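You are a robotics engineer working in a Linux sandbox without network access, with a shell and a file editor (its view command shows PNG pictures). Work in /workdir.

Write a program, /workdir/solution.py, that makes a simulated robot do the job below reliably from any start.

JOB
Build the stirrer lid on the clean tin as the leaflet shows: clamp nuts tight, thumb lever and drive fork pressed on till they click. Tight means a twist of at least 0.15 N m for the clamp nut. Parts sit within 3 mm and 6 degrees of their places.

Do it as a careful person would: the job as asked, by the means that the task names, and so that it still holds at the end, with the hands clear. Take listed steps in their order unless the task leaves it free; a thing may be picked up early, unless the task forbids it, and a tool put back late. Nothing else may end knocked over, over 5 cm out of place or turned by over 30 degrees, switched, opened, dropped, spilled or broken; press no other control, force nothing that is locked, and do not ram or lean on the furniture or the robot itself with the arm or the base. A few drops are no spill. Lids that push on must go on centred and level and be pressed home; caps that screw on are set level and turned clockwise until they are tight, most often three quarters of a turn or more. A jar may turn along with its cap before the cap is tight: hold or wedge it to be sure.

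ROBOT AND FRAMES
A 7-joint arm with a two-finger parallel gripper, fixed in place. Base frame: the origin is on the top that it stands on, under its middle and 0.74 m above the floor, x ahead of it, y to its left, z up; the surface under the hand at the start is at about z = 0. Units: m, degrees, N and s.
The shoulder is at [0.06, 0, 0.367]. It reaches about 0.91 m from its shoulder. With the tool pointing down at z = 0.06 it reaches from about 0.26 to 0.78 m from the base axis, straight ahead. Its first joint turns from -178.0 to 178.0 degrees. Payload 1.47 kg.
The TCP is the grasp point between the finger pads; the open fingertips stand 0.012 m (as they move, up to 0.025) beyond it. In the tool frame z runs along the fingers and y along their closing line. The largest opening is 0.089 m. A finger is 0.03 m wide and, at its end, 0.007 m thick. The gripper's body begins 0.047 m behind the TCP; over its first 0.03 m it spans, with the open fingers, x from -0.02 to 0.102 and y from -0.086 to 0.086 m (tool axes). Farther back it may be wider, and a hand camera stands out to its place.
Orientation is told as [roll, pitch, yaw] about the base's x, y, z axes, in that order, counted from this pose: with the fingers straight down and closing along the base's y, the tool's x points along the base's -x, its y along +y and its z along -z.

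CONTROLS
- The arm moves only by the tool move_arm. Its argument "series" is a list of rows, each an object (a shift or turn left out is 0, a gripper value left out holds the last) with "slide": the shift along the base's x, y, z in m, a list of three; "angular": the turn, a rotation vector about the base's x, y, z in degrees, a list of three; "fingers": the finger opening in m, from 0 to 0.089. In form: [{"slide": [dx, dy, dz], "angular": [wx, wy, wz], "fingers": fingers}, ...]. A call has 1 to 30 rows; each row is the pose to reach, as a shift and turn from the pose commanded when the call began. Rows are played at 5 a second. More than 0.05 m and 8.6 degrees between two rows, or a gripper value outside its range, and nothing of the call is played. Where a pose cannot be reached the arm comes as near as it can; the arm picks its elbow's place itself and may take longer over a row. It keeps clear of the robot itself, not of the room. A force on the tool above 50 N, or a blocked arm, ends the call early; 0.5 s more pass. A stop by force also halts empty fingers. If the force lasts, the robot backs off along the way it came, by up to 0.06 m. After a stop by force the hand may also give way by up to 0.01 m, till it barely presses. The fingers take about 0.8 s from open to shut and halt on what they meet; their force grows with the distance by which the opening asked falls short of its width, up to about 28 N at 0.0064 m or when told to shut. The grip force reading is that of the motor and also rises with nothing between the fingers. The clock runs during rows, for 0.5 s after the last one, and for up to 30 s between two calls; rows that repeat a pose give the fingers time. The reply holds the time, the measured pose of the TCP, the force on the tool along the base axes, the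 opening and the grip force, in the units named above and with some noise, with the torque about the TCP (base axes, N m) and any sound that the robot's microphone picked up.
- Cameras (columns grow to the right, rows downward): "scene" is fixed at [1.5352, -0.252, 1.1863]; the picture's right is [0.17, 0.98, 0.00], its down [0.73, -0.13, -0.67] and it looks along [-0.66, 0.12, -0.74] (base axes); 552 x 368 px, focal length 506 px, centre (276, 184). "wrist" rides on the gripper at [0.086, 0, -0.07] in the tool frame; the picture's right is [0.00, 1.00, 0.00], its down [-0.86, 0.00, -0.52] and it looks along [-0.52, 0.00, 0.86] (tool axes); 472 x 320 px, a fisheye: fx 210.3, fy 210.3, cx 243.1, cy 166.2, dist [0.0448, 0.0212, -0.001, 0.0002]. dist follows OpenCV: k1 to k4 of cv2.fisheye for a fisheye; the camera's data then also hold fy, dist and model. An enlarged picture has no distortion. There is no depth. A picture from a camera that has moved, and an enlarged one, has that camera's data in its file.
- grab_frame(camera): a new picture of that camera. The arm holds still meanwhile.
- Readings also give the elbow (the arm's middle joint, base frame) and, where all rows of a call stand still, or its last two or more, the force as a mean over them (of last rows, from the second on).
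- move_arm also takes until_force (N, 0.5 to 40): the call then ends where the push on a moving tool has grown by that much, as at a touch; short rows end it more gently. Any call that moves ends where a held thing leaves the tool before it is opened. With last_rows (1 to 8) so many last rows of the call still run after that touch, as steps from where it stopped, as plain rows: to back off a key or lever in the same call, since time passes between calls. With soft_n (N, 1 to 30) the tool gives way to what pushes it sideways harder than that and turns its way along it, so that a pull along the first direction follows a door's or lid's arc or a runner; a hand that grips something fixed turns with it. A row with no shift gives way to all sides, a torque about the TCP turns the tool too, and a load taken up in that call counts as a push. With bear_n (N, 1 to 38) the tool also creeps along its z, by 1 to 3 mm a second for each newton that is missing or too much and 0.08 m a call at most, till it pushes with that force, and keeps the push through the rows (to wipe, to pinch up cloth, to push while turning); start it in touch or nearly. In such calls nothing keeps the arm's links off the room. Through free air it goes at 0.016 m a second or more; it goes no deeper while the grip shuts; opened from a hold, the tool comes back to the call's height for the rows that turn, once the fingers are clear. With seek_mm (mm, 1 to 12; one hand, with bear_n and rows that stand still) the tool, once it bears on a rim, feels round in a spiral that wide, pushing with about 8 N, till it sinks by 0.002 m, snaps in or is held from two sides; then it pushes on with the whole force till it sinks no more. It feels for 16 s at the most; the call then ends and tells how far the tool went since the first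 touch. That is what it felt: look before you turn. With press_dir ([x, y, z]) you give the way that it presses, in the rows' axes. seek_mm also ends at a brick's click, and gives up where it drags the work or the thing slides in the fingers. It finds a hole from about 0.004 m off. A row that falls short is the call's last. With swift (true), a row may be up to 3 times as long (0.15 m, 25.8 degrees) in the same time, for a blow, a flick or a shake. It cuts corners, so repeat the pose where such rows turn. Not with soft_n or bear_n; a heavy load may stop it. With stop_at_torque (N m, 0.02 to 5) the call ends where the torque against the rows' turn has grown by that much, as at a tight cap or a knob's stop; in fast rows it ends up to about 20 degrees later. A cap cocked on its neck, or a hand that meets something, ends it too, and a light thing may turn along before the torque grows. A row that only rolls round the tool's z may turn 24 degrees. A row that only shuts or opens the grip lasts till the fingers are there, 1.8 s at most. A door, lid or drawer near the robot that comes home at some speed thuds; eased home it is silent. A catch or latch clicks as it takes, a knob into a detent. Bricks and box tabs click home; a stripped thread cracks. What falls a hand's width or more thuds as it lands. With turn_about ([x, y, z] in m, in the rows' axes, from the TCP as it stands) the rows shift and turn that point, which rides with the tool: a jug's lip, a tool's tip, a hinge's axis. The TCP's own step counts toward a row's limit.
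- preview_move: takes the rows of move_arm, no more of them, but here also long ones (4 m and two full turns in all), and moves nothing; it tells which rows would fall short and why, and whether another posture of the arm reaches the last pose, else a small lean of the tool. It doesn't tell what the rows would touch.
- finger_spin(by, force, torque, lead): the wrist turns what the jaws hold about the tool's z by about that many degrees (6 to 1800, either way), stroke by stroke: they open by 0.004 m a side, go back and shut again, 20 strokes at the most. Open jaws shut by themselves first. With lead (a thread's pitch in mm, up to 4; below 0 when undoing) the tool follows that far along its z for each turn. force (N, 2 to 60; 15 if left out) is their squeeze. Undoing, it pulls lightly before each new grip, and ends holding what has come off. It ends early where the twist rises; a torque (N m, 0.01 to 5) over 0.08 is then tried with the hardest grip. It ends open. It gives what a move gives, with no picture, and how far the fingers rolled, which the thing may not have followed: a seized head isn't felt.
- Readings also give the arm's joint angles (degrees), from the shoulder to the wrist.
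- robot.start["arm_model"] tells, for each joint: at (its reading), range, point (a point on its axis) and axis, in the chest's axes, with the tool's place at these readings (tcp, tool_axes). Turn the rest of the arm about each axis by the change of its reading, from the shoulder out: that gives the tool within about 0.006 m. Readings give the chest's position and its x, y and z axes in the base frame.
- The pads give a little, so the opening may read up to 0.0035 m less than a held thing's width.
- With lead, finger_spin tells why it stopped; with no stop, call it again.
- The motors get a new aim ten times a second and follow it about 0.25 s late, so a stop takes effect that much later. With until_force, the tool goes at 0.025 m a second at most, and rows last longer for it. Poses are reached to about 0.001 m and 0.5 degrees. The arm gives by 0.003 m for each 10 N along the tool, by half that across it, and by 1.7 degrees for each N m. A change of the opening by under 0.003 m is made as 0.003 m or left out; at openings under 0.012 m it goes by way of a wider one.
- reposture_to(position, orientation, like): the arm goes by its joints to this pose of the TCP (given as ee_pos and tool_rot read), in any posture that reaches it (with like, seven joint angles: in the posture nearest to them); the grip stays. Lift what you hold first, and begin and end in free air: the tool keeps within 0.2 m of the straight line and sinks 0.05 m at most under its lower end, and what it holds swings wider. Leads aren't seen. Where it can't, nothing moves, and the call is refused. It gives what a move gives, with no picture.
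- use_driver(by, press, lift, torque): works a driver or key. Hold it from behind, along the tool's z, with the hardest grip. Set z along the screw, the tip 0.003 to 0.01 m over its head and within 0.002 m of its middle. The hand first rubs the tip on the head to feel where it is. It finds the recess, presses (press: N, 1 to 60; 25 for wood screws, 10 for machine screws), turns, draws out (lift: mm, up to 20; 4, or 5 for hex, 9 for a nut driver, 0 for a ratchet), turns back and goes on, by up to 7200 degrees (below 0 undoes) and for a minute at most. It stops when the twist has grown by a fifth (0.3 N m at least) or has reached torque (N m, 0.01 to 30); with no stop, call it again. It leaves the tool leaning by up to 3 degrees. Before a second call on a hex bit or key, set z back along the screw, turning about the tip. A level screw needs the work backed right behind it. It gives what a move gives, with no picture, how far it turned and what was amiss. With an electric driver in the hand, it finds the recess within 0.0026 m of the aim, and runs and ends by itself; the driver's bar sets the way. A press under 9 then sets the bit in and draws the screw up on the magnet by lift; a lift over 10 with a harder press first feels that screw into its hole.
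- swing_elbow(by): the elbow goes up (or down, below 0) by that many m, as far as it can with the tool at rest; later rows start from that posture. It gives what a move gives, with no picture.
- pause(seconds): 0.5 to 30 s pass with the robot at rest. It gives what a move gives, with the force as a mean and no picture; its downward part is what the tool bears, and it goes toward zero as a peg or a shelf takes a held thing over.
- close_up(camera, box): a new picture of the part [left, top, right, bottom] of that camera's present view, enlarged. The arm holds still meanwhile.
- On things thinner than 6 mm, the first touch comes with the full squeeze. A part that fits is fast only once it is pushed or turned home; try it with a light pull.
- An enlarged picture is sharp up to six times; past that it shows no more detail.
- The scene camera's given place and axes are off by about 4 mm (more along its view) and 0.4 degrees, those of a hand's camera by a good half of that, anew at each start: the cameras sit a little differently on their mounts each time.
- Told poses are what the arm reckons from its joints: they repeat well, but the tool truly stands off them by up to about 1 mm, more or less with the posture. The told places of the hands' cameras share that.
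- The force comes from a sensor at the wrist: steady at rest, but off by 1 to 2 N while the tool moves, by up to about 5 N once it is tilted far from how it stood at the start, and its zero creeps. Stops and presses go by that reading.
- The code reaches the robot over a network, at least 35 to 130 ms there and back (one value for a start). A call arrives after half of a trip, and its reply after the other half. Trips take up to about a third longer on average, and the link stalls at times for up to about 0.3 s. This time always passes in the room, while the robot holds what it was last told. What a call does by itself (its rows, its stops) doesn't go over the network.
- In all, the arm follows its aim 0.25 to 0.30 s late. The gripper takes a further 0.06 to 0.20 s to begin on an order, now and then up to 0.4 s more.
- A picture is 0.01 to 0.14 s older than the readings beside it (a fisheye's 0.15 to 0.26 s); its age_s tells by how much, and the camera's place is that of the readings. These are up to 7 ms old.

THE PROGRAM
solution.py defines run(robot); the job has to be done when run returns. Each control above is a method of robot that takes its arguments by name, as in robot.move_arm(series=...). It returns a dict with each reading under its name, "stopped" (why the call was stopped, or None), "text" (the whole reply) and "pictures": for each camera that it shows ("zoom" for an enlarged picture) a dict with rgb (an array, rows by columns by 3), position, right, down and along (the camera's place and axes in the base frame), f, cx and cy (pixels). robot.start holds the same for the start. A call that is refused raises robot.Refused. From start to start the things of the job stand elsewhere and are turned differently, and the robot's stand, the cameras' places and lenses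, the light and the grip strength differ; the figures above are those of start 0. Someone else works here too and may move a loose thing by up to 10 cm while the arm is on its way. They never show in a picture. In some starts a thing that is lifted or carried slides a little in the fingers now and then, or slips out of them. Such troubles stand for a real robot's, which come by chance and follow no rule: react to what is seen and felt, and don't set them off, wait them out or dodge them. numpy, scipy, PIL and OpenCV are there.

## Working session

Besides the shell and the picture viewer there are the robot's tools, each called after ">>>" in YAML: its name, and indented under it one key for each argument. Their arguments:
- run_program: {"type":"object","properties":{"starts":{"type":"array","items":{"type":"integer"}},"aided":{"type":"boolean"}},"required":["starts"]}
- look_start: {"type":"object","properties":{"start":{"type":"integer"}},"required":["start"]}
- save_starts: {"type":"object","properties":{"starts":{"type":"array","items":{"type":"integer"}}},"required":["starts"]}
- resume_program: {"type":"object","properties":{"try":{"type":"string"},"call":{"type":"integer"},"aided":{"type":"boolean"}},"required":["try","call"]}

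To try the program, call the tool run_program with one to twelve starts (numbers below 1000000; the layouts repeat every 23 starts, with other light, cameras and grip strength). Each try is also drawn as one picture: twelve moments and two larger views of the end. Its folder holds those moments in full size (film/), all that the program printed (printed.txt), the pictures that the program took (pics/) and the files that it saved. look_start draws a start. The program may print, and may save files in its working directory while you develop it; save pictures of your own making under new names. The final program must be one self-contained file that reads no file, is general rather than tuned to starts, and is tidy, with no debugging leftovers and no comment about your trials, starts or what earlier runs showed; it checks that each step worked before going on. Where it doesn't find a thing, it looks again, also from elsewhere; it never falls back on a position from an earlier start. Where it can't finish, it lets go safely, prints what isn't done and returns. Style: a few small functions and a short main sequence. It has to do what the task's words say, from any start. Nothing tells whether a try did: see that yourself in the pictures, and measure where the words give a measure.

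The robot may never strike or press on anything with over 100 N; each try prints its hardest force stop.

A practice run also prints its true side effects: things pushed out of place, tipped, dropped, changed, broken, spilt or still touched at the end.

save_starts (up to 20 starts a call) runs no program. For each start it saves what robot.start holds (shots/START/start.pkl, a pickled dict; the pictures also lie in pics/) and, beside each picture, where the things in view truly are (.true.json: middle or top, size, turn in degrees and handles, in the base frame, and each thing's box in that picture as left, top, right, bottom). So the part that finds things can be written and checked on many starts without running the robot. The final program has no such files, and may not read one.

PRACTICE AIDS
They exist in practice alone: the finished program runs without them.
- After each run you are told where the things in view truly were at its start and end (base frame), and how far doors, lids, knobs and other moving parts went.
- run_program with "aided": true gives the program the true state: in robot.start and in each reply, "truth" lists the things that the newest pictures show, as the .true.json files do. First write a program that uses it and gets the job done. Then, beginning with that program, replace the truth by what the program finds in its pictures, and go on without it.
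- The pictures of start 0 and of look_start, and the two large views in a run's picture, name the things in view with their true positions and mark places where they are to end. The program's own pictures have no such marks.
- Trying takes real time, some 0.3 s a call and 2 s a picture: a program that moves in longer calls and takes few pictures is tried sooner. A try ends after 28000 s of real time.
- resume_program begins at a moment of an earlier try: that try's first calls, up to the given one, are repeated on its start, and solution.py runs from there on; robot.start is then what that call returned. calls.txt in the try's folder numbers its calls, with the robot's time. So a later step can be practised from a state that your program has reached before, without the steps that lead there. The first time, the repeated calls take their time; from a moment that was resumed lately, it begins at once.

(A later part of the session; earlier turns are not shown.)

```bash
cd /workdir; cat src/a_geom.py src/b_models.py
```

```text
import itertools
from collections import namedtuple
from contextlib import suppress
from dataclasses import dataclass, field
from functools import lru_cache, partial

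import cv2
import numpy as np
from numpy.linalg import inv, norm
from scipy.spatial.transform import Rotation

# Lengths are in mm and angles in degrees; a pose is a 4 x 4 matrix.

X, Y, Z = np.eye(3)


def pose(place=(0, 0, 0), turn=(0, 0, 0)):
    """Pose from a place and a rotation vector."""
    T = np.eye(4)
    T[:3, :3] = Rotation.from_rotvec(np.radians(turn)).as_matrix()
    T[:3, 3] = place
    return T


def turned(axis, angle):
    return pose(turn=axis * angle)


def turn_of(T):
    return np.degrees(Rotation.from_matrix(T[..., :3, :3]).as_rotvec())


def carry(T, points):
    """The points moved by a pose, or by each of several poses."""
    return points @ np.swapaxes(T[..., :3, :3], -1, -2) + (T[:3, 3] if T.ndim == 2 else T[:, None, :3, 3])


def raised(T, height):
    return pose(Z * height) @ T


def unit(v):
    return v / (norm(v, axis=-1, keepdims=True) + 1e-12)


# ---------------------------------------------------------------- shapes

def box(x, y, z, corner=0.0, frame=np.eye(4), sign=1):
    """A block over three ranges, with rounded upright corners; sign -1 cuts it away."""
    low, high = np.transpose([x, y, z])
    return frame @ pose((low + high) / 2), np.abs(high - low) / 2, corner, sign


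def rod(radius, z, x=0.0, y=0.0, frame=np.eye(4), sign=1):
    return box((x - radius, x + radius), (y - radius, y + radius), z, radius, frame, sign)


def outline(half, corner, step):
    """Points round a rounded rectangle, and their outward normals."""
    points, normals = [], []
    for k, (sx, sy) in enumerate([(1, 1), (-1, 1), (-1, -1), (1, -1)]):
        centre = (half[:2] - corner) * (sx, sy)
        arc = (np.arange(n := round(1.57 * corner / step)) + 0.5) / max(n, 1)
        for a in (k + arc) * np.pi / 2:
            normals.append((np.cos(a), np.sin(a)))
            points.append(centre + corner * np.array(normals[-1]))
        out = np.array([(0, 1), (-1, 0), (0, -1), (1, 0)][k])
        length = 2 * (half[k % 2] - corner)
        for s in (np.arange(n := int(np.ceil(length / step - 1e-6))) + 0.5) / max(n, 1):
            normals.append(out)
            points.append(centre + corner * out + s * length * np.array([-out[1], out[0]]))
    return np.pad(np.reshape(points, (-1, 2)), ((0, 0), (0, 1))), np.pad(np.reshape(normals, (-1, 2)), ((0, 0), (0, 1)))


class Shape:
    """A union of blocks, less the cut ones. It knows its distance field and its edges."""

    def __init__(self, *blocks, step=2.0):
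        frames, halves, corners, signs = map(np.array, zip(*blocks))
        self.blocks, self.step = blocks, step
        self.into = inv(frames).astype(np.float32)
        self.half, self.corner, self.solid = halves.astype(np.float32), corners.astype(np.float32), signs > 0
        rims, uprights = [], []
        for T, half, corner, sign in blocks:
            R = T[:3, :3]
            points, normals = outline(half, corner, step)
            for end in (-1, 1):
                rims.append(np.hstack([carry(T, points + end * half[2] * Z), normals @ R.T,
                                       np.tile(end * R[:, 2], (len(points), 1))]))
            count = int(np.ceil(2 * half[2] / step))
            centres = {(sx * (half[0] - corner) + 0.0, sy * (half[1] - corner) + 0.0) for sx in (-1, 1) for sy in (-1, 1)}
            for (x, y), z in itertools.product(centres, (np.arange(count) + 0.5) / count * 2 - 1):
                if corner == 0:
                    rims.append([np.r_[carry(T, np.array([x, y, z * half[2]])), R[:, 0], R[:, 1]]])
                elif sign > 0:
                    uprights.append(np.r_[carry(T, np.array([x, y, z * half[2]])), R[:, 2], corner])
        point, a, b = np.split(np.vstack(rims), 3, axis=1)
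        filled = sum(self.distance(point + 0.2 * (i * a + j * b)) < 0 for i in (-1, 1) for j in (-1, 1))
        self.points, self.tangents = point[filled % 2 == 1], np.cross(a, b)[filled % 2 == 1]
        self.uprights = np.reshape(uprights, (-1, 7))
        self.middle = (self.points.min(0) + self.points.max(0)) / 2
        self.radius = norm(self.points - self.middle, axis=1).max()
        cloud = np.random.default_rng(0).uniform(self.points.min(0), self.points.max(0), (3000, 3))
        self.core = cloud[self.distance(cloud) < -0.3][:60]

    def distance(self, points):
        """Signed distance, a little short of the true one off the corners."""
        p = np.reshape(points, (-1, 3)).astype(np.float32).T
        q = np.abs(self.into[:, :3, :3] @ p + self.into[:, :3, 3:]) - self.half[..., None]
        r = self.corner[:, None]
        x, y = q[:, 0] + r, q[:, 1] + r
        d = np.maximum(np.hypot(np.maximum(x, 0), np.maximum(y, 0)) + np.minimum(np.maximum(x, y), 0) - r, q[:, 2])
        d = np.maximum(d[self.solid].min(0), -d[~self.solid].min(0, initial=np.inf))
        return d.reshape(np.shape(points)[:-1])

    def free_way(self, points, ends):
        """How far one gets from each point toward its end before entering the shape; infinite if all the way."""
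        length = norm(ends - points, axis=1)
        rays, gone = (ends - points) / length[:, None], np.full(len(points), 0.6)
        hit, live = np.zeros(len(points), bool), np.arange(len(points))
        while len(live):
            d = self.distance(points[live] + rays[live] * gone[live, None])
            hit[live] = d < -0.08
            gone[live] += np.where(d < -0.08, d, np.maximum(d, np.minimum(0.5 * gone[live], 2)))
            live = live[~hit[live] & (gone[live] < length[live])]
        return np.where(hit, gone, np.inf)

    def hides(self, points, eye):
        return np.isfinite(self.free_way(points, eye))

    def edges(self, eye):
        """The edge points and their directions that are seen from the eye."""
        centre, axis, radius = np.split(self.uprights, [3, 6], axis=1)
        toward = eye - centre
        toward -= axis * np.sum(toward * axis, 1, keepdims=True)
        cos = np.minimum(radius / (norm(toward, axis=1, keepdims=True) + 1e-9), 1)
        sides = np.vstack([centre + radius * (cos * unit(toward) + s * np.sqrt(1 - cos ** 2) * unit(np.cross(axis, toward)))
                           for s in (-1, 1)])
        bare = self.distance(sides) > -0.02
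        points = np.vstack([self.points, sides[bare]])
        tangents = np.vstack([self.tangents, np.vstack([axis, axis])[bare]])
        seen = ~self.hides(points, eye) & (np.abs(np.sum(unit(eye - points) * tangents, 1)) < 0.97)
        return points[seen], tangents[seen]

    def skin(self, step):
        """Points all over the surface."""
        points = []
        for T, half, corner, _ in self.blocks:
            for inset in np.arange(0, half[:2].min(), step):
                ring = outline(half - inset, max(corner - inset, 0), step)[0]
                points += [carry(T, ring + z * Z) for z in np.linspace(-1, 1, 2 if inset else 2 + int(2 * half[2] / step)) * half[2]]
        points = np.vstack(points)
        return points[self.distance(points) > -0.1]


FINGERTIP = 25.0  # how far the nearly shut fingertips stand beyond the TCP


def fingertip(opening):
    return FINGERTIP - 56.3 + np.sqrt(56.3 ** 2 - (opening / 2 - 8.5) ** 2)


@lru_cache(None)
def finger_shape(opening):
    """The fingers and their links in the tool frame."""
    tip, y = fingertip(opening), opening / 2
    fingers = [box(x, (s * (y + y0), s * (y + y1)), z) for s in (-1, 1) for x, y0, y1, z in [
        ((-16, 16), 0, 7, (tip - 41, tip)), ((-8.5, 8.5), 5, 13.5, (tip - 41, tip - 8)),
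        ((-15, 15), 1, 19, (-50, tip - 40)), ((-9, 9), 10, 36, (-60, tip - 48))]]
    return Shape(*fingers, box((-9, 9), (-55 - 0.75 * y, 55 + 0.75 * y), (-85, tip - 55)), step=6)


PALM = Shape(box((-28, 35), (-54, 54), (-90, -45), 12), box((-39, 41), (-55, 55), (-155, -90), 20),
             box((-58, -30), (-28, 28), (-122, -77)), rod(45, (-290, -155)), box((35, 90), (-8, 8), (-135, -85)),
             box((-15, 15), (-15, 15), (-28, 4), frame=pose((86, 0, -70), (0, -31, 0))), step=8)
STAND = Shape(box((-137, 137), (-137, 213), (0, 100)), rod(68, (100, 370), 60), rod(35, (100, 900), -100, 165), step=20)
STUDS = [turned(Z, a) for a in (55, 125, -125, -55)]  # seen from the lid's middle, 44 mm out

JIG = Shape(box((-94.5, 115), (-75, 75), (0, 5.5)), rod(60, (5.5, 24)), rod(55.1, (24, 132)),
            rod(51, (12, 132), sign=-1), box((65.6, 77.3), (-19.5, 19.5), (5.5, 130), 1.5),
            *[rod(2.5, (130, 146.5), 71.5, y) for y in (-15, 15)], step=4)
PADDLE = Shape(rod(49.3, (0, 5)), rod(43, (0, 5), sign=-1), rod(7.1, (5, 49)), rod(3.95, (49, 181)),
               *[box((7, 44.5), (-1, 1), (-19, 19), frame=turned(Z, a) @ pose((0, 0, 25), (20, 0, 0))) for a in (0, 180)],
               step=3)
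LID = Shape(rod(50, (0, 10)), rod(57.8, (10, 13.8)), rod(12.75, (13.8, 32.3)), rod(4.45, (0, 32.3), sign=-1),
            box((-72.2, -19.7), (-16.6, 16.6), (13.8, 24.1)), box((-67.8, -23.4), (-13.55, 13.55), (19.9, 24.1), sign=-1),
            box((22.3, 37.5), (-7.6, 7.6), (13.8, 43.6), 1), box((26.3, 33.5), (-3.6, 3.6), (43.6, 52.7)),
            box((51.3, 124.2), (-10.6, 10.6), (10.2, 24.1), 2), rod(2.7, (24.1, 34.6), 61.9),
            *[rod(2.85, (13.8, 36.5), 44, frame=T) for T in STUDS],
            *[box((48, 56), (y - 1.2, y + 1.2), (13.8, 17), frame=T) for T in STUDS for y in (-10.5, 10.5)], step=2.5)
SEAL = Shape(rod(9.9, (0, 13.9)), rod(4.4, (0, 13.9), sign=-1), step=1.3)
CLAMP = Shape(box((-9, 21.8), (-7.85, 7.85), (0, 11.7)), box((15.7, 21.8), (-7.85, 7.85), (-11.7, 0)),
              rod(3.6, (0, 11.7), sign=-1), step=1.6)
NUT = Shape(rod(6.95, (0, 13.5)), rod(10.9, (13.5, 27)), rod(3.1, (0, 11), sign=-1), step=1.3)
SLIDE = Shape(box((-20.5, 20.5), (-11.85, 11.85), (0, 4.6)), box((-6.2, 6.2), (-5.85, 5.85), (4.6, 24), 1.5), step=1.6)
SPRING = Shape(rod(6.2, (0, 17)), rod(5.2, (0, 17), sign=-1), step=1.3)
LEVER = Shape(box((-9.5, 72.1), (-8.85, 8.85), (0, 11.5), 2), box((-4.4, 4.4), (-4.4, 4.4), (0, 11.5), sign=-1))
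FORK = Shape(rod(9, (0, 11)), rod(4.35, (0, 11), sign=-1), box((-23.8, 23.8), (-5.9, 5.9), (11, 18.9)),
             *[box((s * 17.3, s * 23.8), (-4.6, 4.6), (18.9, 29.2)) for s in (-1, 1)], step=1.6)
REST = Shape(box((-100, 100), (-13.5, 13.5), (0, 12)), step=4)
PAGE = pose((0, -96, 1.5), (-29.6, 0, 0))
LEAFLET = Shape(box((-210, 210), (-96, 96), (0, 1.5)), box((-210, 210), (0, 3), (0, 304), frame=PAGE),
                *[box((x + 0.8, x + 99.8), (-0.5, 0), (z + 0.8, z + 87.5), frame=PAGE)
                  for x in (-201.2, -100.6, 0, 100.6) for z in (7.5, 95.8, 184.1)],
                box((105, 196), (-1, 0), (12, 75), frame=PAGE), step=10)


def flats(axis, width, centre, half, cost=0):
    """A place for the pads: the closing direction, the width, and points on the plane midway between the faces."""
    grid = np.stack(np.meshgrid(*[np.linspace(-h, h, 7 if h else 1) for h in half]), -1).reshape(-1, 3)
    return [(axis, width, grid + centre, cost)]


def barrel(radius, centre, half, cost=0, every=15):
    """Places for the pads on an upright cylinder."""
    return [flats(carry(turned(Z, angle), X), 2 * radius, centre, Z * half, cost)[0] for angle in range(0, 180, every)]


@dataclass(eq=False)
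class Kind:
    """A sort of thing. The rests are the turns in which it can lie; from each the hand can bring it to an earlier one."""
    name: str
    shape: Shape
    hue: float = None  # the angle of its tint from red toward yellow; grey things have none
    rests: list = field(default_factory=lambda: [(0, 0, 0)])
    fold: int = 1  # how often in a turn about its z it looks the same
    count: int = 1
    usual: int = 0  # the rest in which it is laid out
    leans: list = ()  # turns from which it tips into the first rest
    shiny: bool = False
    pinches: list = ()

    def __post_init__(self):
        self.rests, self.leans = ([self.laid(pose(turn=turn)) for turn in turns] for turns in (self.rests, self.leans))

    def laid(self, turn):
        """The pose in which it stands on the origin, so turned."""
        points = carry(turn, self.shape.points)
        return pose(-(points.min(0) + points.max(0) * (1, 1, 0)) * (0.5, 0.5, 1)) @ turn

    def contrast(self, colours):
        """The channels in which its edges show best."""
        if self.shiny:
            return np.dstack([0.4 * colours[..., 0], np.tanh(colours[..., 1:] / 0.7)])
        return colours * np.float32([1.7, 1.3, 1.3])

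    def paint(self, colours):
        """How well each colour suits it, from 0 to 1."""
        red, yellow = np.moveaxis(np.nan_to_num(colours[..., 1:]), -1, 0)
        strength = np.hypot(red, yellow)
        if self.hue is None:
            return np.clip((0.4 - strength) / 0.25, 0, 1)
        off = np.abs((np.degrees(np.arctan2(yellow, red)) - self.hue + 180) % 360 - 180)
        return np.clip((strength - 0.12) / 0.15, 0, 1) * np.clip((22 - off) / 10, 0, 1)


ROUND = 24
UPRIGHT, LYING, OVERTURNED, SIDES = (0, 0, 0), (0, -90, 0), (180, 0, 0), [(90, 0, 0), (-90, 0, 0)]
KINDS = {kind.name: kind for kind in [
    Kind("jig", JIG),
    Kind("leaflet", LEAFLET),
    Kind("lid", LID, pinches=barrel(12.9, Z * 25, 6) + flats(Y, 15.6, (30, 0, 34), (6, 0, 8)) + flats(X, 15.6, (30, 0, 37), (0, 6, 5))
         + [pinch for T in STUDS for pinch in barrel(3, carry(T, 44 * X + 29 * Z), 7, 6, 30)]),
    Kind("clamp rest", REST, 58, fold=2),
    Kind("paddle", PADDLE, None, [UPRIGHT, (0, -104.5, 0)], 2, pinches=barrel(4, Z * 165, 13) + barrel(4, Z * 130, 13, 3)),
    Kind("lever", LEVER, -3, [UPRIGHT, SIDES[0]],
         pinches=flats(Y, 18, (5, 0, 7), (12, 0, 4)) + flats(X, 82, (31.3, 0, 5.7), (0, 6, 5), 3)),
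    Kind("seal", SEAL, 180, [UPRIGHT, LYING], ROUND, pinches=barrel(10, Z * 8.5, 4.5)),
    Kind("clamp", CLAMP, 48, [(0, -26, 0), (0, 90, 0), OVERTURNED, *SIDES], count=4, leans=[UPRIGHT],
         pinches=flats(Y, 16, (6, 0, 7.5), (12, 0, 3.5)) + flats(Y, 16, (3, 0, 4), (7, 0, 4), 4)
         + flats(X, 31, (6.4, 0, 6), (0, 7, 5)) + flats(Z, 12, (0, 0, 6), (9, 7, 0))),
    Kind("nut", NUT, 78, [UPRIGHT, LYING, OVERTURNED], ROUND, 4, usual=1, shiny=True, pinches=barrel(11, Z * 22, 5)),
    Kind("slide", SLIDE, None, [UPRIGHT, (107, 0, 0), (0, 126, 0)], 2, leans=[(25, 0, 0), (0, 35, 0)],
         pinches=flats(Y, 12, (0, 0, 17), (5, 0, 6)) + flats(X, 12.5, (0, 0, 17), (0, 4, 6))
         + flats(Y, 24, (0, 0, 2.3), (16, 0, 2), 4) + flats(X, 41, (0, 0, 2.3), (0, 10, 2), 4)),
    Kind("fork", FORK, None, [UPRIGHT, (100.5, 0, 0), OVERTURNED], 2, usual=1,
         pinches=flats(X, 48, (0, 0, 19), (0, 5, 7)) + flats(Y, 18, (0, 0, 7), (0, 0, 4)) + flats(X, 18, (0, 0, 5), (0, 0, 4), 2)),
    Kind("spring", SPRING, None, [UPRIGHT, LYING], ROUND, pinches=barrel(6.3, Z * 12, 5))]}


@dataclass(eq=False)
class Thing:
    kind: Kind
    pose: np.ndarray
    score: float = 0.0  # how well it matched the pictures
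    loose: bool = True  # not yet in its place
    fast: bool = False  # felt to be on its thread or pressed on, so that it must not be pulled

    @property
    def middle(self):
        return carry(self.pose, self.kind.shape.middle)

    @property
    def points(self):
        return carry(self.pose, self.kind.shape.points)

    def hides(self, points, eye):
        back = inv(self.pose)
        return self.kind.shape.hides(carry(back, points), carry(back, eye))
```

```bash
cd /workdir; cat src/c_vision.py
```

```text
# ---------------------------------------------------------------- seeing

@dataclass
class Camera:
    """What is learnt about the hand camera: its true pose seen from the told one, and the tint of the table."""
    mount: np.ndarray = field(default_factory=pose)
    white: np.ndarray = field(default_factory=lambda: np.zeros(2, np.float32))


class Picture:
    """A flat picture from the hand camera; its channels are brightness, red over green and green over blue, as logarithms."""

    def __init__(self, logs, told, camera, focal, centre, tool, opening):
        self.told, self.camera, self.focal, self.centre = told, camera, focal, centre
        self.tool, self.opening, self.maps = tool, opening, {}
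        logs = cv2.GaussianBlur(logs, (0, 0), 0.8)
        self.image = np.dstack([logs.mean(2), -np.diff(logs, axis=2)])

    @property
    def pose(self):
        return self.told @ self.camera.mount

    @property
    def eye(self):
        return self.pose[:3, 3]

    def project(self, points):
        seen = carry(inv(self.pose), points)
        return seen[..., :2] / np.maximum(seen[..., 2:], 1) * self.focal + self.centre

    def sample(self, pixels):
        """The colours at a table of pixels, with the table as white; not a number outside."""
        colours = cv2.remap(self.image, pixels.astype(np.float32), None, cv2.INTER_LINEAR, borderValue=(np.nan,) * 3)
        return colours - np.r_[np.float32(0), self.camera.white]

    def frames(self, points):
        pixels = self.project(points)
        return ((pixels > 3) & (pixels < np.subtract(self.image.shape[1::-1], 4))).all(1)

    def shows(self, points, others):
        """Which points lie in the picture, with neither the fingers nor other things in front."""
        shown, back, eye = self.frames(points), inv(self.tool), self.eye
        shown[shown] = ~finger_shape(round(self.opening) + 2).hides(carry(back, points[shown]), carry(back, eye))
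        for other in others:
            near = shown & (norm(np.cross(unit(points - eye), other.middle - eye), axis=1) < other.kind.shape.radius)
            if near.any():
                shown[near] = ~other.hides(points[near], eye)
        return shown

    def clues(self, kind, shrink):
        """At a smaller scale: eight maps of how clear an edge lies in each direction, and one of the kind's paint."""
        if self.maps.get("of") != (kind, shrink):
            small = cv2.resize(self.image, None, fx=1 / shrink, fy=1 / shrink, interpolation=cv2.INTER_AREA)
            small[..., 1:] -= self.camera.white
            dy, dx = np.nan_to_num(np.gradient(kind.contrast(small), axis=(0, 1)))
            xx, xy, yy = (cv2.GaussianBlur((a * b).sum(2), (0, 0), 0.8) for a, b in [(dx, dx), (dx, dy), (dy, dy)])
            maps = [np.maximum((xx - yy) * np.cos(a) + 2 * xy * np.sin(a), 0) / (xx + yy + 0.03 ** 2)
                    for a in np.arange(8, dtype=np.float32) * np.pi / 4]
            maps = np.array([*(cv2.GaussianBlur(m * m, (0, 0), 0.8) for m in maps), kind.paint(small)], np.float32)
            maps[:, [0, -1]] = maps[..., [0, -1]] = -1  # the border stands for all that is outside
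            self.maps = {"of": (kind, shrink), "clues": maps}
        return self.maps["clues"]

    def find_edges(self, kind, points, tangents, reach):
        """For edge points: the way across each, how far that way an edge is seen, how clear it is, and a pixel's size."""
        across, pixels = unit(np.cross(points - self.eye, tangents)), self.project(points)
        normal, along = (self.project(points + 0.01 * way) - pixels for way in (across, tangents))
        size = 0.01 / (norm(normal, axis=1) + 1e-9)
        reach = max(2, reach / np.median(size))
        steps = np.arange(-2 * round(reach) - 3, 2 * round(reach) + 4) / 2
        lines = pixels[:, None] + steps[:, None] * unit(normal)[:, None]
        profile = kind.contrast(sum(self.sample(lines + k * unit(along)[:, None]) for k in (-1.5, 0, 1.5)) / 3)
        slope = np.nan_to_num(norm(profile[:, 2:] - profile[:, :-2], axis=2))
        before, here, after, steps = slope[:, :-2], slope[:, 1:-1], slope[:, 2:], steps[2:-2]
        merit = np.sqrt(here) * np.exp(-(steps / reach) ** 2) * (here > after) * (here >= before)
        best = np.arange(len(points)), merit.argmax(1)
        shift = steps[best[1]] + 0.25 * (before - after)[best] / np.minimum((before - 2 * here + after)[best], -1e-9)
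        clear = np.clip((here[best] - 0.02) / 0.06, 0, 1) * (merit[best] > 0)
        return across, np.where(clear > 0, shift, 0) * size, clear, size


def seen_edges(thing, picture, others):
    """The thing's edge points and directions, in its own frame, that the picture should show."""
    if not picture.frames(thing.points).any():
        return np.zeros((2, 0, 3))
    points, tangents = thing.kind.shape.edges(carry(inv(thing.pose), picture.eye))
    shown = picture.shows(carry(thing.pose, points), [other for other in others if other is not thing])
    return points[shown], tangents[shown]


def painted(thing, pictures, others):
    """How much of the thing's outline is filled with its colour."""
    core, marks = carry(thing.pose, thing.kind.shape.core), [[0.5]]
    for picture in pictures:
        points = core[picture.shows(core, [other for other in others if other is not thing])]
        if len(points):
            marks.append(thing.kind.paint(picture.sample(picture.project(points)[None]))[0])
    return np.concatenate(marks).mean()


ON_TABLE = (20, 20, 0.5, 0.2, 0.2, 20)


def fit(thing, pictures, others, reach, spread=ON_TABLE, frame=None, mount_spread=(0,) * 6):
    """Moves the thing till its edges lie on those in the pictures, and scores the match from 0 to 1.

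    The spreads tell how far the thing (along and about the frame's axes) and the camera may be from where they are thought."""
    stiffness, camera = 0.1 / (np.r_[spread, mount_spread] + 1e-4) ** 2, pictures[0].camera
    frame = pose(thing.middle) if frame is None else frame
    start, axes, mount, change = inv(frame) @ thing.pose, frame[:3, :3], camera.mount, np.zeros(12)
    for turn, reach in enumerate(np.geomspace(reach, 0.6, 8)):
        if turn in (0, 4):
            views = [(picture, *seen_edges(thing, picture, others)) for picture in pictures]
            views = [view for view in views if len(view[1]) > 10]
        H, g, marks = np.diag(stiffness), -stiffness * change, []
        for picture, points, tangents in views:
            points, R = carry(thing.pose, points), picture.pose[:3, :3]
            across, shift, clear, size = picture.find_edges(thing.kind, points, tangents @ thing.pose[:3, :3].T, reach)
            J = np.hstack([across @ axes, np.radians(np.cross(points - carry(frame, change[:3]), across)) @ axes,
                           -across @ R, -np.radians(np.cross(points - picture.eye, across)) @ R])
            weight = clear / (1 + (shift / np.maximum(0.5 * reach, size)) ** 2) ** 2 / np.maximum(size / 0.4, 1) ** 2
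            weight *= min(1, 30 / len(points))
            H, g = H + J.T @ (J * weight[:, None]), g + J.T @ (weight * shift)
            marks.append(clear * np.exp(-0.5 * (shift / np.maximum(0.35, 0.8 * size)) ** 2))
        change += np.linalg.solve(H, g)
        thing.pose = frame @ pose(change[:3], change[3:6]) @ start
        camera.mount = mount @ pose(change[6:9], change[9:])
    thing.score = sum(map(np.sum, marks)) / (sum(map(len, marks)) + 0.1 * len(thing.kind.shape.points))
    return thing.score


def best_fit(thing, poses, pictures, others, spread, frame=None):
    """A copy of the thing, fitted from whichever of the poses leads to the best match."""
    trials, others = [Thing(thing.kind, T) for T in poses], [other for other in others if other is not thing]
    return max(trials, key=lambda trial: fit(trial, pictures, others, 3, spread, frame))


@lru_cache(None)
def sketch(shape, direction):
    """Some of the edges that are seen from a direction, which is given in whole numbers."""
    points, tangents = shape.edges(shape.middle + unit(np.array(direction) + 0.01) * max(300, 4 * shape.radius))
    some = np.random.default_rng(0).permutation(len(points))[:64]
    return points[some], tangents[some]


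def sweep(kind, turns, spots, picture, shrink):
    """For such a thing at some neighbouring spots in each of the turns: the match, and the share that is in the picture."""
    maps, spot, core = picture.clues(kind, shrink), spots.mean(0), kind.shape.core[:16]
    height, width = maps.shape[1:]
    lens = np.c_[np.eye(3, 2) * picture.focal, np.r_[picture.centre + 0.5, shrink]] / shrink @ inv(picture.pose)[:3]
    shifts, results = np.float32(lens[:, :3] @ (spots - spot).T)[:, None], []
    turns = pose(spot) @ turns
    for T, toward in zip(lens @ turns, unit((inv(turns) @ np.r_[picture.eye, 1])[:, :3] - kind.shape.middle)):
        points, tangents = sketch(kind.shape, tuple(np.round(4 * toward)))
        seen, ahead = carry(T, np.vstack([points, core])), tangents @ T[:, :3].T
        along = ahead * seen[:len(points), 2:] - seen[:len(points)] * ahead[:, 2:]
        layers = np.full((len(seen), 1), 8, np.int32)
        layers[:len(points), 0] = np.round(np.arctan2(along[:, 1], along[:, 0]) / np.pi * 8 + 4) % 8
        x, y, z = shifts + np.float32(seen).T[..., None]
        u, v = (np.clip(a / np.maximum(z, 1), 0, size - 1).astype(np.int32) for a, size in [(x, width), (y, height)])
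        edges, paint = np.split(maps.take((layers * height + v) * width + u), [len(points)])
        results.append([np.maximum(edges, 0).mean(0) * np.abs(paint).mean(0) ** 2, (edges >= 0).mean(0)])
    return np.transpose(results, (1, 2, 0))


def promising(kind, points, picture, shrink, window):
    """Which points have the kind's paint near them and, if it is grey, crossing edges."""
    maps, framed = np.maximum(picture.clues(kind, shrink), 0), picture.frames(points)
    good = cv2.blur(maps[8], (5, 5)) > 0.3
    if kind.hue is None:
        edges = np.array([cv2.blur(m, (2 * window, 2 * window)) for m in maps[:8]])
        good = (np.minimum(edges[:4], edges[4:]).max(0) > 0.018) & (cv2.blur(maps[8], (window, window)) > 0.7)
    u, v = (picture.project(points[framed]) / shrink - 0.5).astype(int).T
    framed[framed] = good[v, u]
    return framed


def guesses(kind, rest, pictures, others, area, count, floor):
    """The likeliest poses of such a thing at rest in an area of the table given by two corners, and how far off they may be.

    With a relief as the floor, it may also lie on top of that."""
    low, high = np.array(area, float) * (1, 1, 0)
    girth = norm(carry(rest, kind.shape.points)[:, :2], axis=1).max()
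    step = np.clip(girth / 13, 2, 8)
    spots = np.stack(np.meshgrid(*map(np.arange, low[:2], high[:2], (step, step)), 0), -1).reshape(-1, 3)
    if floor:
        spots = np.vstack([spots, (spots + Z * floor.under(spots, 3)[:, None])[floor.under(spots, 3) > 3]])
    lift = Z * min(carry(rest, kind.shape.middle)[2], 25)
    yaws = np.arange(0, 360 / (kind.fold if abs(rest[2, 2]) > 0.99 else 1), min(10, 100 * step / girth))
    turns = np.array([turned(Z, yaw) @ rest for yaw in yaws])
    scales = [picture.focal / norm((low + high) / 2 - picture.eye) for picture in pictures]
    shrinks = [max(1, round(step * scale / 2.6)) for scale in scales]
    likely = np.array([promising(kind, spots + lift, picture, shrink, round(girth * scale / shrink))
                       for picture, scale, shrink in zip(pictures, scales, shrinks)])
    spots, likely = spots[likely.any(0)], likely[:, likely.any(0)]
    framed, shown = np.array([(p.frames(spots + lift), p.shows(spots + lift, others)) for p in pictures]).transpose(1, 0, 2)
    keep = (likely & shown).sum(0) > 0.6 * shown.sum(0)
    spots, open_to = spots[keep], (shown | ~framed)[:, keep]
    sums, cells = np.zeros((2, len(spots), len(turns))), np.floor(spots[:, :2] / max(120, 2 * girth)) @ (1000, 1)
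    for (picture, shrink, here), cell in itertools.product(zip(pictures, shrinks, open_to), np.unique(cells)):
        group = here & (cells == cell)
        if any(picture.frames(spots[group] + girth * way / 2).any() for way in (X, -X, Y, -Y)):
            sums[:, group] += sweep(kind, turns, spots[group], picture, shrink)
    scores, best = sums[0] / (sums[1] + 0.4), []
    while len(best) < count and scores.max(initial=0) > 0.02:
        spot, turn = np.unravel_index(scores.argmax(), scores.shape)
        best.append(pose(spots[spot]) @ turns[turn])
        scores[np.ix_(norm(spots - spots[spot], axis=1) < 4 * step, np.cos(np.radians(yaws - yaws[turn])) > 0.8)] = 0
        scores[norm(spots - spots[spot], axis=1) < girth] *= 0.8
    return best, step


def overlap(thing, other):
    """Whether two things would lie in each other."""
    return any(np.mean(a.kind.shape.distance(carry(inv(a.pose) @ b.pose, b.kind.shape.core)) < 0) > 0.1
               for a, b in [(thing, other), (other, thing)])


def surroundings(thing, margin, pictures, others):
    """The colours seen on the level on which the thing lies, a margin away from it."""
    points = thing.points
    ring = np.unique(np.argmax(points[:, :2] @ outline(np.ones(3), 1, 0.1)[0][:, :2].T, 0))
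    ring = points[ring] + margin * unit((points[ring] - thing.middle) * (1, 1, 0))
    ring[:, 2] = points[:, 2].min()
    return np.vstack([p.sample(p.project(ring)[None])[0, p.shows(ring, [thing, *others])] for p in pictures])


def on_table(thing, pictures, others):
    """How far what lies round the thing has the table's grey, and not the colour of the floor."""
    return np.r_[KINDS["jig"].paint(surroundings(thing, 10, pictures, others)), 0.5].mean()


def search(kind, pictures, others, area, count, fallen=False):
    """Up to so many things of a kind in the area, the best matches first. Fallen ones may lie anyhow, and on other things."""
    trials, found = [], []
    floor = Relief([other for other in others if other.kind.name != "leaflet"]) if fallen else None
    for rest in kind.rests if fallen else [kind.rests[kind.usual]]:
        poses, step = guesses(kind, rest, pictures, others, area, 2 + 3 * count, floor)
        for T in poses:
            trials.append(trial := Thing(kind, T))
            fit(trial, pictures, others, 1.3 * step)
            trial.score *= painted(trial, pictures, others) * on_table(trial, pictures, others)
    for picture in pictures:
        picture.maps = {}
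    for thing in sorted(trials, key=lambda trial: -trial.score):
        if len(found) < count and not any(overlap(thing, other) for other in [*found, *others]):
            found.append(thing)
    return found
```

```bash
cd /workdir; cat src/d_arm.py src/e_plan.py
```

```text
# ---------------------------------------------------------------- the arm

DOWN = turned(Y, 180)  # the tool when tool_rot reads zero


class Kinematics:
    def __init__(self, start):
        model, chest = start["arm_model"], np.array(start["chest position"]) * 1000
        self.zero = np.radians(model["at"])
        self.low, self.high = np.radians(model["range"]).T
        self.points, self.axes = np.array(model["point"]) * 1000 + chest, unit(np.array(model["axis"]))
        self.tool = pose(np.array(model["tcp"]) * 1000 + chest)
        self.tool[:3, :3] = np.transpose(model["tool_axes"])
        self.shoulder = self.points[0]

    def forward(self, joints):
        """For rows of joint angles (radians): the tool's poses, and the joints' places and axes."""
        R, shift, points, axes = np.eye(3), np.zeros((len(joints), 3)), [], []
        for point, axis, angle in zip(self.points, self.axes, (joints - self.zero).T[..., None, None]):
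            points.append(R @ point + shift)
            axes.append(R @ axis + 0 * shift)
            K = np.cross(np.eye(3), axis)
            R = R @ (np.eye(3) + np.sin(angle) * K + (1 - np.cos(angle)) * (K @ K))
            shift = points[-1] - R @ point
        T = np.tile(np.eye(4), (len(joints), 1, 1))
        T[:, :3, :3], T[:, :3, 3] = R, shift
        return T @ self.tool, np.stack(points, 1), np.stack(axes, 1)

    def solve(self, poses, joints, rounds):
        """Damped least squares from the given joints; tells also which poses were reached with room to spare."""
        ease = np.array([1, 1, 0.25, 1, 1, 1, 3])
        for _ in range(rounds):
            T, points, axes = self.forward(joints)
            error = np.hstack([poses[:, :3, 3] - T[:, :3, 3], 5 * turn_of(poses @ inv(T))])
            J = ease * np.concatenate([np.cross(axes, T[:, None, :3, 3] - points), 286 * axes], 2).transpose(0, 2, 1)
            Jt = J.transpose(0, 2, 1)
            step = ease * (Jt @ np.linalg.solve(J @ Jt + 300 * np.eye(6), error[..., None]))[..., 0]
            joints = joints + step / np.maximum(1, np.abs(step[:, :6]).max(1, keepdims=True) / 0.4)
            joints[:, 3] = np.maximum(joints[:, 3], np.radians(ELBOW_LIMIT))
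        joints[:, 6] = (joints[:, 6] + np.pi) % (2 * np.pi) - np.pi
        spare = np.radians([10, 5, 10, 3, 10, 8, 8])
        inside = (joints > self.low + spare) & (joints < self.high - spare)
        return joints, (norm(error, axis=1) < 1) & inside.all(1) & (joints[:, 5] < np.radians(140))

    def postures(self, poses):
        """An elbow-up posture for each pose, and whether it reaches."""
        poses = np.reshape(poses, (-1, 4, 4))
        joints, found = np.zeros((len(poses), 7)), np.zeros(len(poses), bool)
        for wrist in (70, -50):
            todo = np.flatnonzero(~found)
            if len(todo):
                seed = np.tile(np.radians([0, 20, 0, 100, 0, wrist, 0.0]), (len(todo), 1))
                away = poses[todo, :3, 3] - 200 * poses[todo, :3, 2] - self.shoulder
                seed[:, 0] = np.arctan2(away[:, 1], away[:, 0])
                slip = inv(self.forward(seed)[0]) @ poses[todo]
                seed[:, 6] = np.arctan2(slip[:, 1, 0] - slip[:, 0, 1], slip[:, 0, 0] + slip[:, 1, 1])
                joints[todo], found[todo] = self.solve(poses[todo], seed, 25)
                found[todo] &= np.abs(joints[todo, 4]) < np.radians(110)
        return joints, found

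    def postures_over(self, joints):
        """Postures in which the tool stands higher than in this one, as it is turned or more upright."""
        tool = self.forward(joints[None])[0][0]
        place, lean = tool[:3, 3], np.cross(tool[:3, 2], -Z)
        tilt, inward = np.degrees(np.arctan2(norm(lean), -tool[2, 2])), unit((self.shoulder - place) * (1, 1, 0))
        poses = [pose(place + pull * inward + lift * Z, turn * unit(lean)) @ pose(-place) @ tool
                 for turn in np.linspace(0, tilt, 1 + round(tilt / 28)) for lift in (50, 130, 210, 300, 420) for pull in (0, 90, -90, 180)]
        joints, found = self.postures(poses)
        return joints[found & (np.abs(joints[:, 5]) > STRAIGHT)]


def span(a, b):
    """How far two postures lie apart."""
    return np.abs(np.subtract(a, b) * (2, 2, 2, 2, 2, 2, 1)).max()


ELBOW_LIMIT = 27  # the elbow is kept bent by this much, short of the stretched arm
STRAIGHT = 0.25  # a wrist that is bent by less (in radians) whirls round on a straight way
CAMERA = pose((86, 0, -70), (0, -31.16, 0)) @ turned(Z, 90)  # the nominal hand camera in the tool frame


def between(a, b, share):
    """The pose that lies this share of the straight way from a to b."""
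    T = pose(turn=share * turn_of(b @ inv(a))) @ a
    T[:3, 3] = a[:3, 3] + share * (b[:3, 3] - a[:3, 3])
    return T


class Arm:
    """The robot's controls in mm and poses, with the last readings."""

    def __init__(self, robot):
        self.robot, self.model = robot, Kinematics(robot.start)
        self.lens = robot.start["pictures"]["wrist"]
        self.camera, self.clicks = Camera(), 0
        self.note(robot.start)
        self.aim = self.pose  # the pose that is commanded

    def note(self, reply):
        self.reply, self.opening = reply, reply["width"] * 1000
        self.pose = pose(np.array(reply["ee_pos"]) * 1000)
        self.pose[:3, :3] = Rotation.from_euler("xyz", reply["tool_rot"], degrees=True).as_matrix() @ DOWN[:3, :3]
        self.joints = np.radians(reply["joint angles"])
        self.force = np.array(reply.get("mean force", reply["ft_force"]))
        self.clicks += any(sound in str(reply.get("heard")) for sound in ("snap", "click"))
        return reply

    def line(self, goal, step=30.0, **options):
        """A straight move in rows of so many mm; tells why it stopped early, or None."""
        length = norm(goal[:3, 3] - self.aim[:3, 3])
        count = int(np.ceil(max(length / step, norm(turn_of(goal @ inv(self.aim))) / 7, 1)))
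        way = [between(self.aim, goal, k / count) for k in range(1, count + 1)] + [goal] * 2
        for part in np.array_split(way, 1 + len(way) // 31):
            rows = [{"slide": list((T[:3, 3] - self.aim[:3, 3]) / 1000), "angular": list(turn_of(T @ inv(self.aim)))} for T in part]
            stopped = self.note(self.robot.move_arm(series=rows, **options))["stopped"]
            self.aim = self.pose if stopped else part[-1]
            if stopped:
                return stopped
        if length > 2 and norm(self.force) < 3 and norm((self.pose - goal)[:3, 3]) > 0.7:
            self.aim = self.pose
        return None

    def swing(self, joints):
        """A move by the joints; tells why it stopped early, or None."""
        goal = self.model.forward(joints[None])[0][0]
        angles = Rotation.from_matrix((goal @ DOWN)[:3, :3]).as_euler("xyz", degrees=True)
        try:
            reply = self.robot.reposture_to(position=list(goal[:3, 3] / 1000), orientation=list(angles), like=list(np.degrees(joints)))
        except self.robot.Refused:
            return None
        stopped = self.note(reply)["stopped"]
        self.aim = self.pose if stopped else goal
        return stopped

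    def roll(self, angle, drop=0.0, step=22.0, **options):
        """Turns the upright tool clockwise while it sinks by so many mm; tells why it stopped early, or None."""
        count, place = int(np.ceil(abs(angle) / step)), self.aim[:3, 3]
        rows = [{"slide": [0, 0, -share * drop / 1000], "angular": [0, 0, -share * angle]}
                for share in [*np.arange(1, count + 1) / count, 1, 1]]
        stopped = self.note(self.robot.move_arm(series=rows, **options))["stopped"]
        self.aim = self.pose if stopped else pose(place - drop * Z, -angle * Z) @ pose(-place) @ self.aim
        return stopped

    def feel(self):
        """Lets the held thing feel round for the hole below it."""
        self.note(self.robot.move_arm(series=[{}, {}], bear_n=6, seek_mm=4, press_dir=[0, 0, -1]))
        self.aim = self.pose

    def grip(self, opening):
        self.note(self.robot.move_arm(series=[{"fingers": min(opening, 89) / 1000}]))

    def wait(self, seconds=0.5):
        self.note(self.robot.pause(seconds=seconds))

    def fisheye(self, x, y):
        """The pixel of the hand camera for the direction (x, y, 1)."""
        radius = max(np.hypot(x, y), 1e-9)
        angle = np.arctan(radius)
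        scale = angle * np.polyval([*self.lens["dist"][::-1], 1], angle ** 2) / radius
        return self.lens["cx"] + self.lens["f"] * scale * x, self.lens["cy"] + self.lens["fy"] * scale * y

    def photo(self, low, high, focal):
        """One flat picture of the directions from low to high, put together from close-ups."""
        low, high = np.array(low, float), np.array(high, float)
        size = np.maximum(np.round((high - low) * focal).astype(int), 16)
        counts = np.ceil(size / 520).astype(int)
        span = (high - low) / counts
        rows, columns = self.lens["rgb"].shape[:2]
        image = np.full((size[1], size[0], 3), np.nan, np.float32)
        for tile in itertools.product(*map(range, counts)):
            (x, y), half = low + (np.array(tile) + 0.5) * span, 0.53 * span.max()
            (left, v0), (right, v1) = self.fisheye(x - half, y), self.fisheye(x + half, y)
            left, right = np.clip([left, right], (0, 20), (columns - 20, columns))
            row = np.clip((v0 + v1) / 2, 8, rows - 8)
            zoom = self.robot.close_up(camera="wrist", box=[left, row - 8, right, row + 8])["pictures"]["zoom"]
            shift = (low + 0.5 / focal) * zoom["f"] + (zoom["cx"] - 0.5, zoom["cy"] - 0.5)
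            piece = cv2.warpAffine(np.log(zoom["rgb"] + np.float32(12)), np.c_[zoom["f"] / focal * np.eye(2), shift], size,
                                   flags=cv2.INTER_LINEAR | cv2.WARP_INVERSE_MAP, borderValue=(np.nan,) * 3)
            shared = (piece - image)[np.isfinite(piece + image).all(2)]
            if len(shared):
                piece -= np.median(shared, 0)  # each close-up has its own exposure
            image = np.where(np.isnan(image), piece, image)
        told = pose(np.array(zoom["position"]) * 1000)
        told[:3, :3] = Rotation.from_matrix(np.transpose([zoom["right"], zoom["down"], zoom["along"]])).as_matrix()
        return Picture(image, told, self.camera, focal, -low * focal - 0.5, self.pose, self.opening)


# ---------------------------------------------------------------- planning

@lru_cache(64)
def height_patch(shape, flat_pose):
    """The first cell of a patch of mm cells that covers a shape, and the shape's height over each."""
    T = np.reshape(flat_pose, (4, 4))
    points = carry(T, shape.points)
    low, high = np.floor(points.min(0)).astype(int) - 2, np.ceil(points.max(0)).astype(int) + 2
    tops = np.stack(np.meshgrid(*map(np.arange, low[:2] + 0.5, high[:2]), high[2], indexing="ij"), -1)
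    starts, ends = (carry(inv(T), tops.reshape(-1, 3) - Z * drop) for drop in (0, high[2] - low[2]))
    return low[:2], np.maximum(high[2] - shape.free_way(starts, ends), 0).reshape(tops.shape[:2])


class Relief:
    """The heights of things over the table in mm cells. The hand comes and goes from above, so it only has to stay over these."""
    CORNER, SIZE = np.array([-300, -1000]), np.array([1600, 2000])

    def __init__(self, things):
        self.heights, self.grown = np.zeros(self.SIZE, np.float32), {}
        for thing in things:
            first, patch = height_patch(thing.kind.shape, tuple(thing.pose.flat))
            (x, y), (nx, ny) = first - self.CORNER, patch.shape
            self.heights[x:x + nx, y:y + ny] = np.maximum(self.heights[x:x + nx, y:y + ny], patch)

    def under(self, points, margin):
        """The greatest height within the margin of each point."""
        if margin not in self.grown:
            form = cv2.MORPH_ELLIPSE if margin < 10 else cv2.MORPH_RECT
            self.grown[margin] = cv2.dilate(self.heights, cv2.getStructuringElement(form, (2 * margin + 1,) * 2))
        x, y = np.moveaxis(np.clip(points[..., :2] - self.CORNER, 0, self.SIZE - 1).astype(int), -1, 0)
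        return self.grown[margin][x, y]

    def room(self, points, margin):
        """How far the lowest of the points is over all that lies within the margin of it."""
        return (points[..., 2] - self.under(points, margin)).min(-1)


GAP = 4  # the room left between a thing and each open pad
FINGER_SKIN = np.vstack([finger_shape(2 * GAP).skin(9), Shape(*finger_shape(2 * GAP).blocks[:8], step=2.5).points])
FINGER_SKIN = FINGER_SKIN[(np.arange(len(FINGER_SKIN)) % 3 == 0) | (FINGER_SKIN[:, 2] > 0)]
FINGER_SWAY = np.sign(FINGER_SKIN[:, 1:2]) * np.where(np.abs(FINGER_SKIN[:, 1:2]) > 41, 0.75, 1)  # the outer links move less
PALM_SKIN = PALM.skin(11)
PALM_PROFILE = cv2.convexHull(np.float32(PALM_SKIN[:, ::2].copy()))[:, 0]


def finger_points(tools, widths):
    """Points on the fingers at each tool pose, open round things of these widths."""
    widths = np.reshape(widths, (-1, 1, 1))
    spread = FINGER_SWAY * widths / 2 * tools[:, None, :3, 1]
    return carry(tools, FINGER_SKIN) + spread + (fingertip(widths) - fingertip(2 * GAP)) * tools[:, None, :3, 2]


def hand_room(relief, tools, widths, margin=14):
    """How far the hand stays over all that is near it."""
    return np.minimum(relief.room(finger_points(tools, widths), margin), relief.room(carry(tools, PALM_SKIN), margin))


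def arm_room(model, relief, joints, radius=55):
    """How far forearm and wrist stay over things in these postures."""
    elbow, wrist = model.forward(joints)[1][:, [3, 5]].transpose(1, 0, 2)
    ways = unit(np.array(list(itertools.product((-1, 0, 1), (-1, 0, 1), (-1, 0)))))
    return relief.room(np.stack([elbow + share * (wrist - elbow) + radius * way for share in np.linspace(0, 1, 9) for way in ways], 1), 14)


def rough_cost(model, tools, widths):
    """What speaks against tool poses before any things are thought of: the table, the tilt, the reach and the wrist's twist."""
    x, z, out = tools[:, :3, 0], tools[:, :3, 2], tools[:, :3, 3] - model.shoulder
    tips = tools[:, 2, 3] + fingertip(widths) * z[:, 2] - 16 * np.abs(x[:, 2])
    palm = tools[:, 2, 3] + (tools[:, 2, :3:2] @ PALM_PROFILE.T).min(1)
    tilt = np.degrees(np.arccos(np.clip(-z[:, 2], -1, 1)))
    twist = np.sum(unit(x * (1, 1, 0)) * unit(out * (1, 1, 0)), 1)
    wrist = norm(out - 265 * z, axis=1)
    cost = (tilt / 45) ** 2 + 0.2 * (1 - twist) + 0.5 * np.maximum(3.5 - tips, 0) + (np.maximum(wrist - 620, 0) / 60) ** 2
    return np.where((tips > 1.8) & (palm > 6) & (tilt < 92) & (np.abs(tools[:, 2, 1]) < 0.05) & (wrist < 730), cost, np.inf)


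def close_cost(model, relief, tools, widths, known):
    """What more speaks against tool poses: nearness to things, and whether the arm gets there and up again."""
    fingers = finger_points(tools, widths)
    cost = np.where(relief.room(fingers, 1) > 1.2, 1.5 * (relief.room(fingers, 2) < 1.5) + 0.5 * (relief.room(fingers, 3) < 1.7), np.inf)
    free = np.flatnonzero(np.isfinite(cost))
    cost[free[relief.room(carry(tools[free], PALM_SKIN), 7) < 6]] = np.inf
    free = np.flatnonzero(np.isfinite(cost))
    keys = [np.round(T[:3] * (20, 20, 20, 0.1)).astype(int).tobytes() for T in tools[free]]  # like poses are solved once
    fresh = {key: index for key, index in zip(keys, free) if key not in known}
    if fresh:
        low, width = tools[list(fresh.values())], widths[list(fresh.values())]
        high = low.copy()
        high[:, 2, 3] += np.maximum(60, 45 - hand_room(relief, low, width))
        joints, reached = model.postures(np.vstack([low, high]))
        strain = (joints[:, 6] / 3) ** 6 + (np.minimum(joints[:, 5] + 0.7, 0) / 0.45) ** 2
        strain[~reached | (arm_room(model, relief, joints) < 0)] = np.inf
        bend = joints[:, 5].reshape(2, -1)
        known.update(zip(fresh, strain.reshape(2, -1).sum(0) + 5 * ((bend.min(0) < STRAIGHT) & (bend.max(0) > -STRAIGHT))))
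    cost[free] += [known[key] for key in keys]
    return cost


@lru_cache(None)
def grasps_of(kind):
    """Tool poses in a thing's frame for its pinches, with their widths and with costs for a scant hold."""
    poses, widths, costs = [], [], []
    offsets = np.array([(x, 0, depth) for x in range(-12, 13, 3) for depth in (-1, 0, 1, 2, 3, 4, 5, 6.5, 8, 10, 12, 15, 18)])
    for (axis, width, face, cost), sign, angle in itertools.product(kind.pinches, (1, -1), np.arange(0, 360, 6.5)):
        y = sign * axis
        z = carry(turned(y, (angle + 182) % 364 - 182), unit(np.cross(np.cross(y, -Z if abs(y[2]) < 0.9 else X), y)))
        R = np.c_[np.cross(y, z), y, z]
        on_pad = ((face - face.mean(0)) @ R)[None] + offsets[:, None] * (1, 1, -1)
        held = np.clip(np.minimum(np.minimum(16 - np.abs(on_pad[..., 0]), -on_pad[..., 2]), 38 + on_pad[..., 2]) / 1.5, 0, 1).mean(1)
        good = held > 0.36
        T = np.tile(np.eye(4), (good.sum(), 1, 1))
        T[:, :3, :3], T[:, :3, 3] = R, face.mean(0) - (offsets[good] * (1, 1, -1) + Z * fingertip(width)) @ R.T
        poses.append(T)
        widths.append(np.full(len(T), width))
        costs.append((cost + 4 * (1 - held) ** 2 + (offsets[:, 0] / 16) ** 2 + offsets[:, 2] / 100)[good])
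    return tuple(map(np.concatenate, (poses, widths, costs)))


Move = namedtuple("Move", "cost grasp width end")


def best_move(model, reliefs, grasps, start, ends, end_costs):
    """The best grasp with which a thing can be taken at its pose and left at one of the ends."""
    poses, widths, costs = grasps
    first = costs + rough_cost(model, start @ poses, widths)
    poses, widths, first = (a[np.isfinite(first)] for a in (poses, widths, first))
    second = np.array([cost + rough_cost(model, end @ poses, widths) for end, cost in zip(ends, end_costs)])
    second = second.reshape(len(ends), len(poses)).T
    first_known, second_known, postures = np.zeros(first.shape, bool), np.zeros(second.shape, bool), ({}, {})
    for _ in range(150 if second.size else 0):
        total = first + second.min(1)
        top = np.argsort(total)[:min(400, np.isfinite(total).sum())]
        if not len(top):
            break
        if not first_known[top[0]]:
            fresh = top[~first_known[top]]
            first[fresh] += close_cost(model, reliefs[0], start @ poses[fresh], widths[fresh], postures[0])
            first_known[fresh] = True
            continue
        if second_known[top[0], end := second[top[0]].argmin()]:
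            return Move(total[top[0]], poses[top[0]], widths[top[0]], ends[end])
        top = top[first_known[top]]
        total = np.where(second_known[top], np.inf, first[top, None] + second[top])
        g, e = np.unravel_index(np.argsort(total, None)[:min(500, np.isfinite(total).sum())], total.shape)
        second[top[g], e] += close_cost(model, reliefs[1], ends[e] @ poses[top[g]], widths[top[g]], postures[1])
        second_known[top[g], e] = True
    return None


def free_spots(model, table, relief, thing):
    """A few roomy spots within easy reach and inside the table's known outline, with a cost for each."""
    size = min(thing.kind.shape.radius, 60)
    spots = np.array([(x, y, 0) for x in range(0, 800, 20) for y in range(-700, 700, 20)
                      if cv2.pointPolygonTest(table, (x, y), True) > size / 2], float).reshape(-1, 3)
    room = cv2.distanceTransform(np.uint8(relief.heights == 0), cv2.DIST_L2, 3)[tuple((spots[:, :2] - relief.CORNER).astype(int).T)]
    reach = norm((spots - model.shoulder)[:, :2], axis=1)
    costs = (np.maximum(60 + size - room, 0) / 30) ** 2 + ((reach - 480) / 160) ** 2 + norm(spots - thing.middle, axis=1) / 600
    costs += relief.under(spots, 65) > 60
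    costs[(room < size + 12) | (reach > 680)] = np.inf
    best = []
    while len(best) < 8 and np.isfinite(costs).any():
        best.append((spots[costs.argmin()], costs.min()))
        costs[norm(spots - best[-1][0], axis=1) < 60] = np.inf
    return best


def stations(spots, relief, shape, rests):
    """The poses in which a thing can be left on the spots, and their costs; earlier rests cost less."""
    choices = list(itertools.product(spots, range(0, 360, 20), enumerate(rests)))
    poses = np.reshape([pose(spot, Z * yaw) @ rest for (spot, _), yaw, (_, rest) in choices], (-1, 4, 4))
    clear = relief.under(carry(poses, shape.points), 8).max(1) == 0
    return poses[clear], np.array([cost + 4 * rank for (_, cost), _, (rank, _) in choices])[clear]


def next_move(model, table, things, thing, goals, grasps, fitting, tries):
    """The move that brings the thing to one of the goals with one of the fitting grasps or, failing that, nearer to that.

    Nearer is an earlier rest on the table, or the same rest in a place and turn from which one can go on. A thing that
    has fallen over is let go a little above the table, so that the fingers fit under it, and maybe on the tip."""
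    kind, reliefs = thing.kind, (Relief(things), Relief([other for other in things if other is not thing]))
    spots = free_spots(model, table, reliefs[1], thing)
    own = np.argmin([norm(rest[2, :3] - thing.pose[2, :3]) for rest in kind.rests])
    targets = [(tuple(a[fitting] for a in grasps), goals, np.zeros(len(goals)))]
    rests, drops = (kind.leans + kind.rests[:own], (3, 12, 22)) if own > kind.usual else (kind.rests[:own], [0])
    for (rank, rest), drop in itertools.product(enumerate(rests), drops):
        ends, costs = stations(spots, reliefs[1], kind.shape, [rest])
        targets.append((grasps, raised(ends, drop), costs + 1 + 3 * rank + drop / 4))
    moves = []
    for choice, ends, costs in targets:
        moves += filter(None, [best_move(model, reliefs, choice, thing.pose, ends, costs)])
        if moves and moves[-1].cost < 3:
            return moves[-1]
    ends, prices = stations(spots, reliefs[1], kind.shape, [kind.rests[own]])
    costs = prices + np.random.default_rng(tries).uniform(0, 3, len(ends)) + (25 if own > kind.usual else 11)
    costs += 8 * (norm(ends[:, :3, 3] - thing.pose[:3, 3], axis=1) < 30)
    for (choice, aims, further), price in itertools.product(targets, np.unique(prices)[:3]):
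        here = np.flatnonzero(prices == price)
        if len(aims) and (back := best_move(model, reliefs[1:] * 2, choice, aims[further.argmin()], ends[here], prices[here])):
            index = np.abs(ends - back.end).sum((1, 2)).argmin()
            costs[index] = min(costs[index], 2 + back.cost + further.min() + 3 * tries)
    moves += filter(None, [best_move(model, reliefs, grasps, thing.pose, ends, costs)])
    return min(moves, key=lambda move: move.cost, default=None)
```

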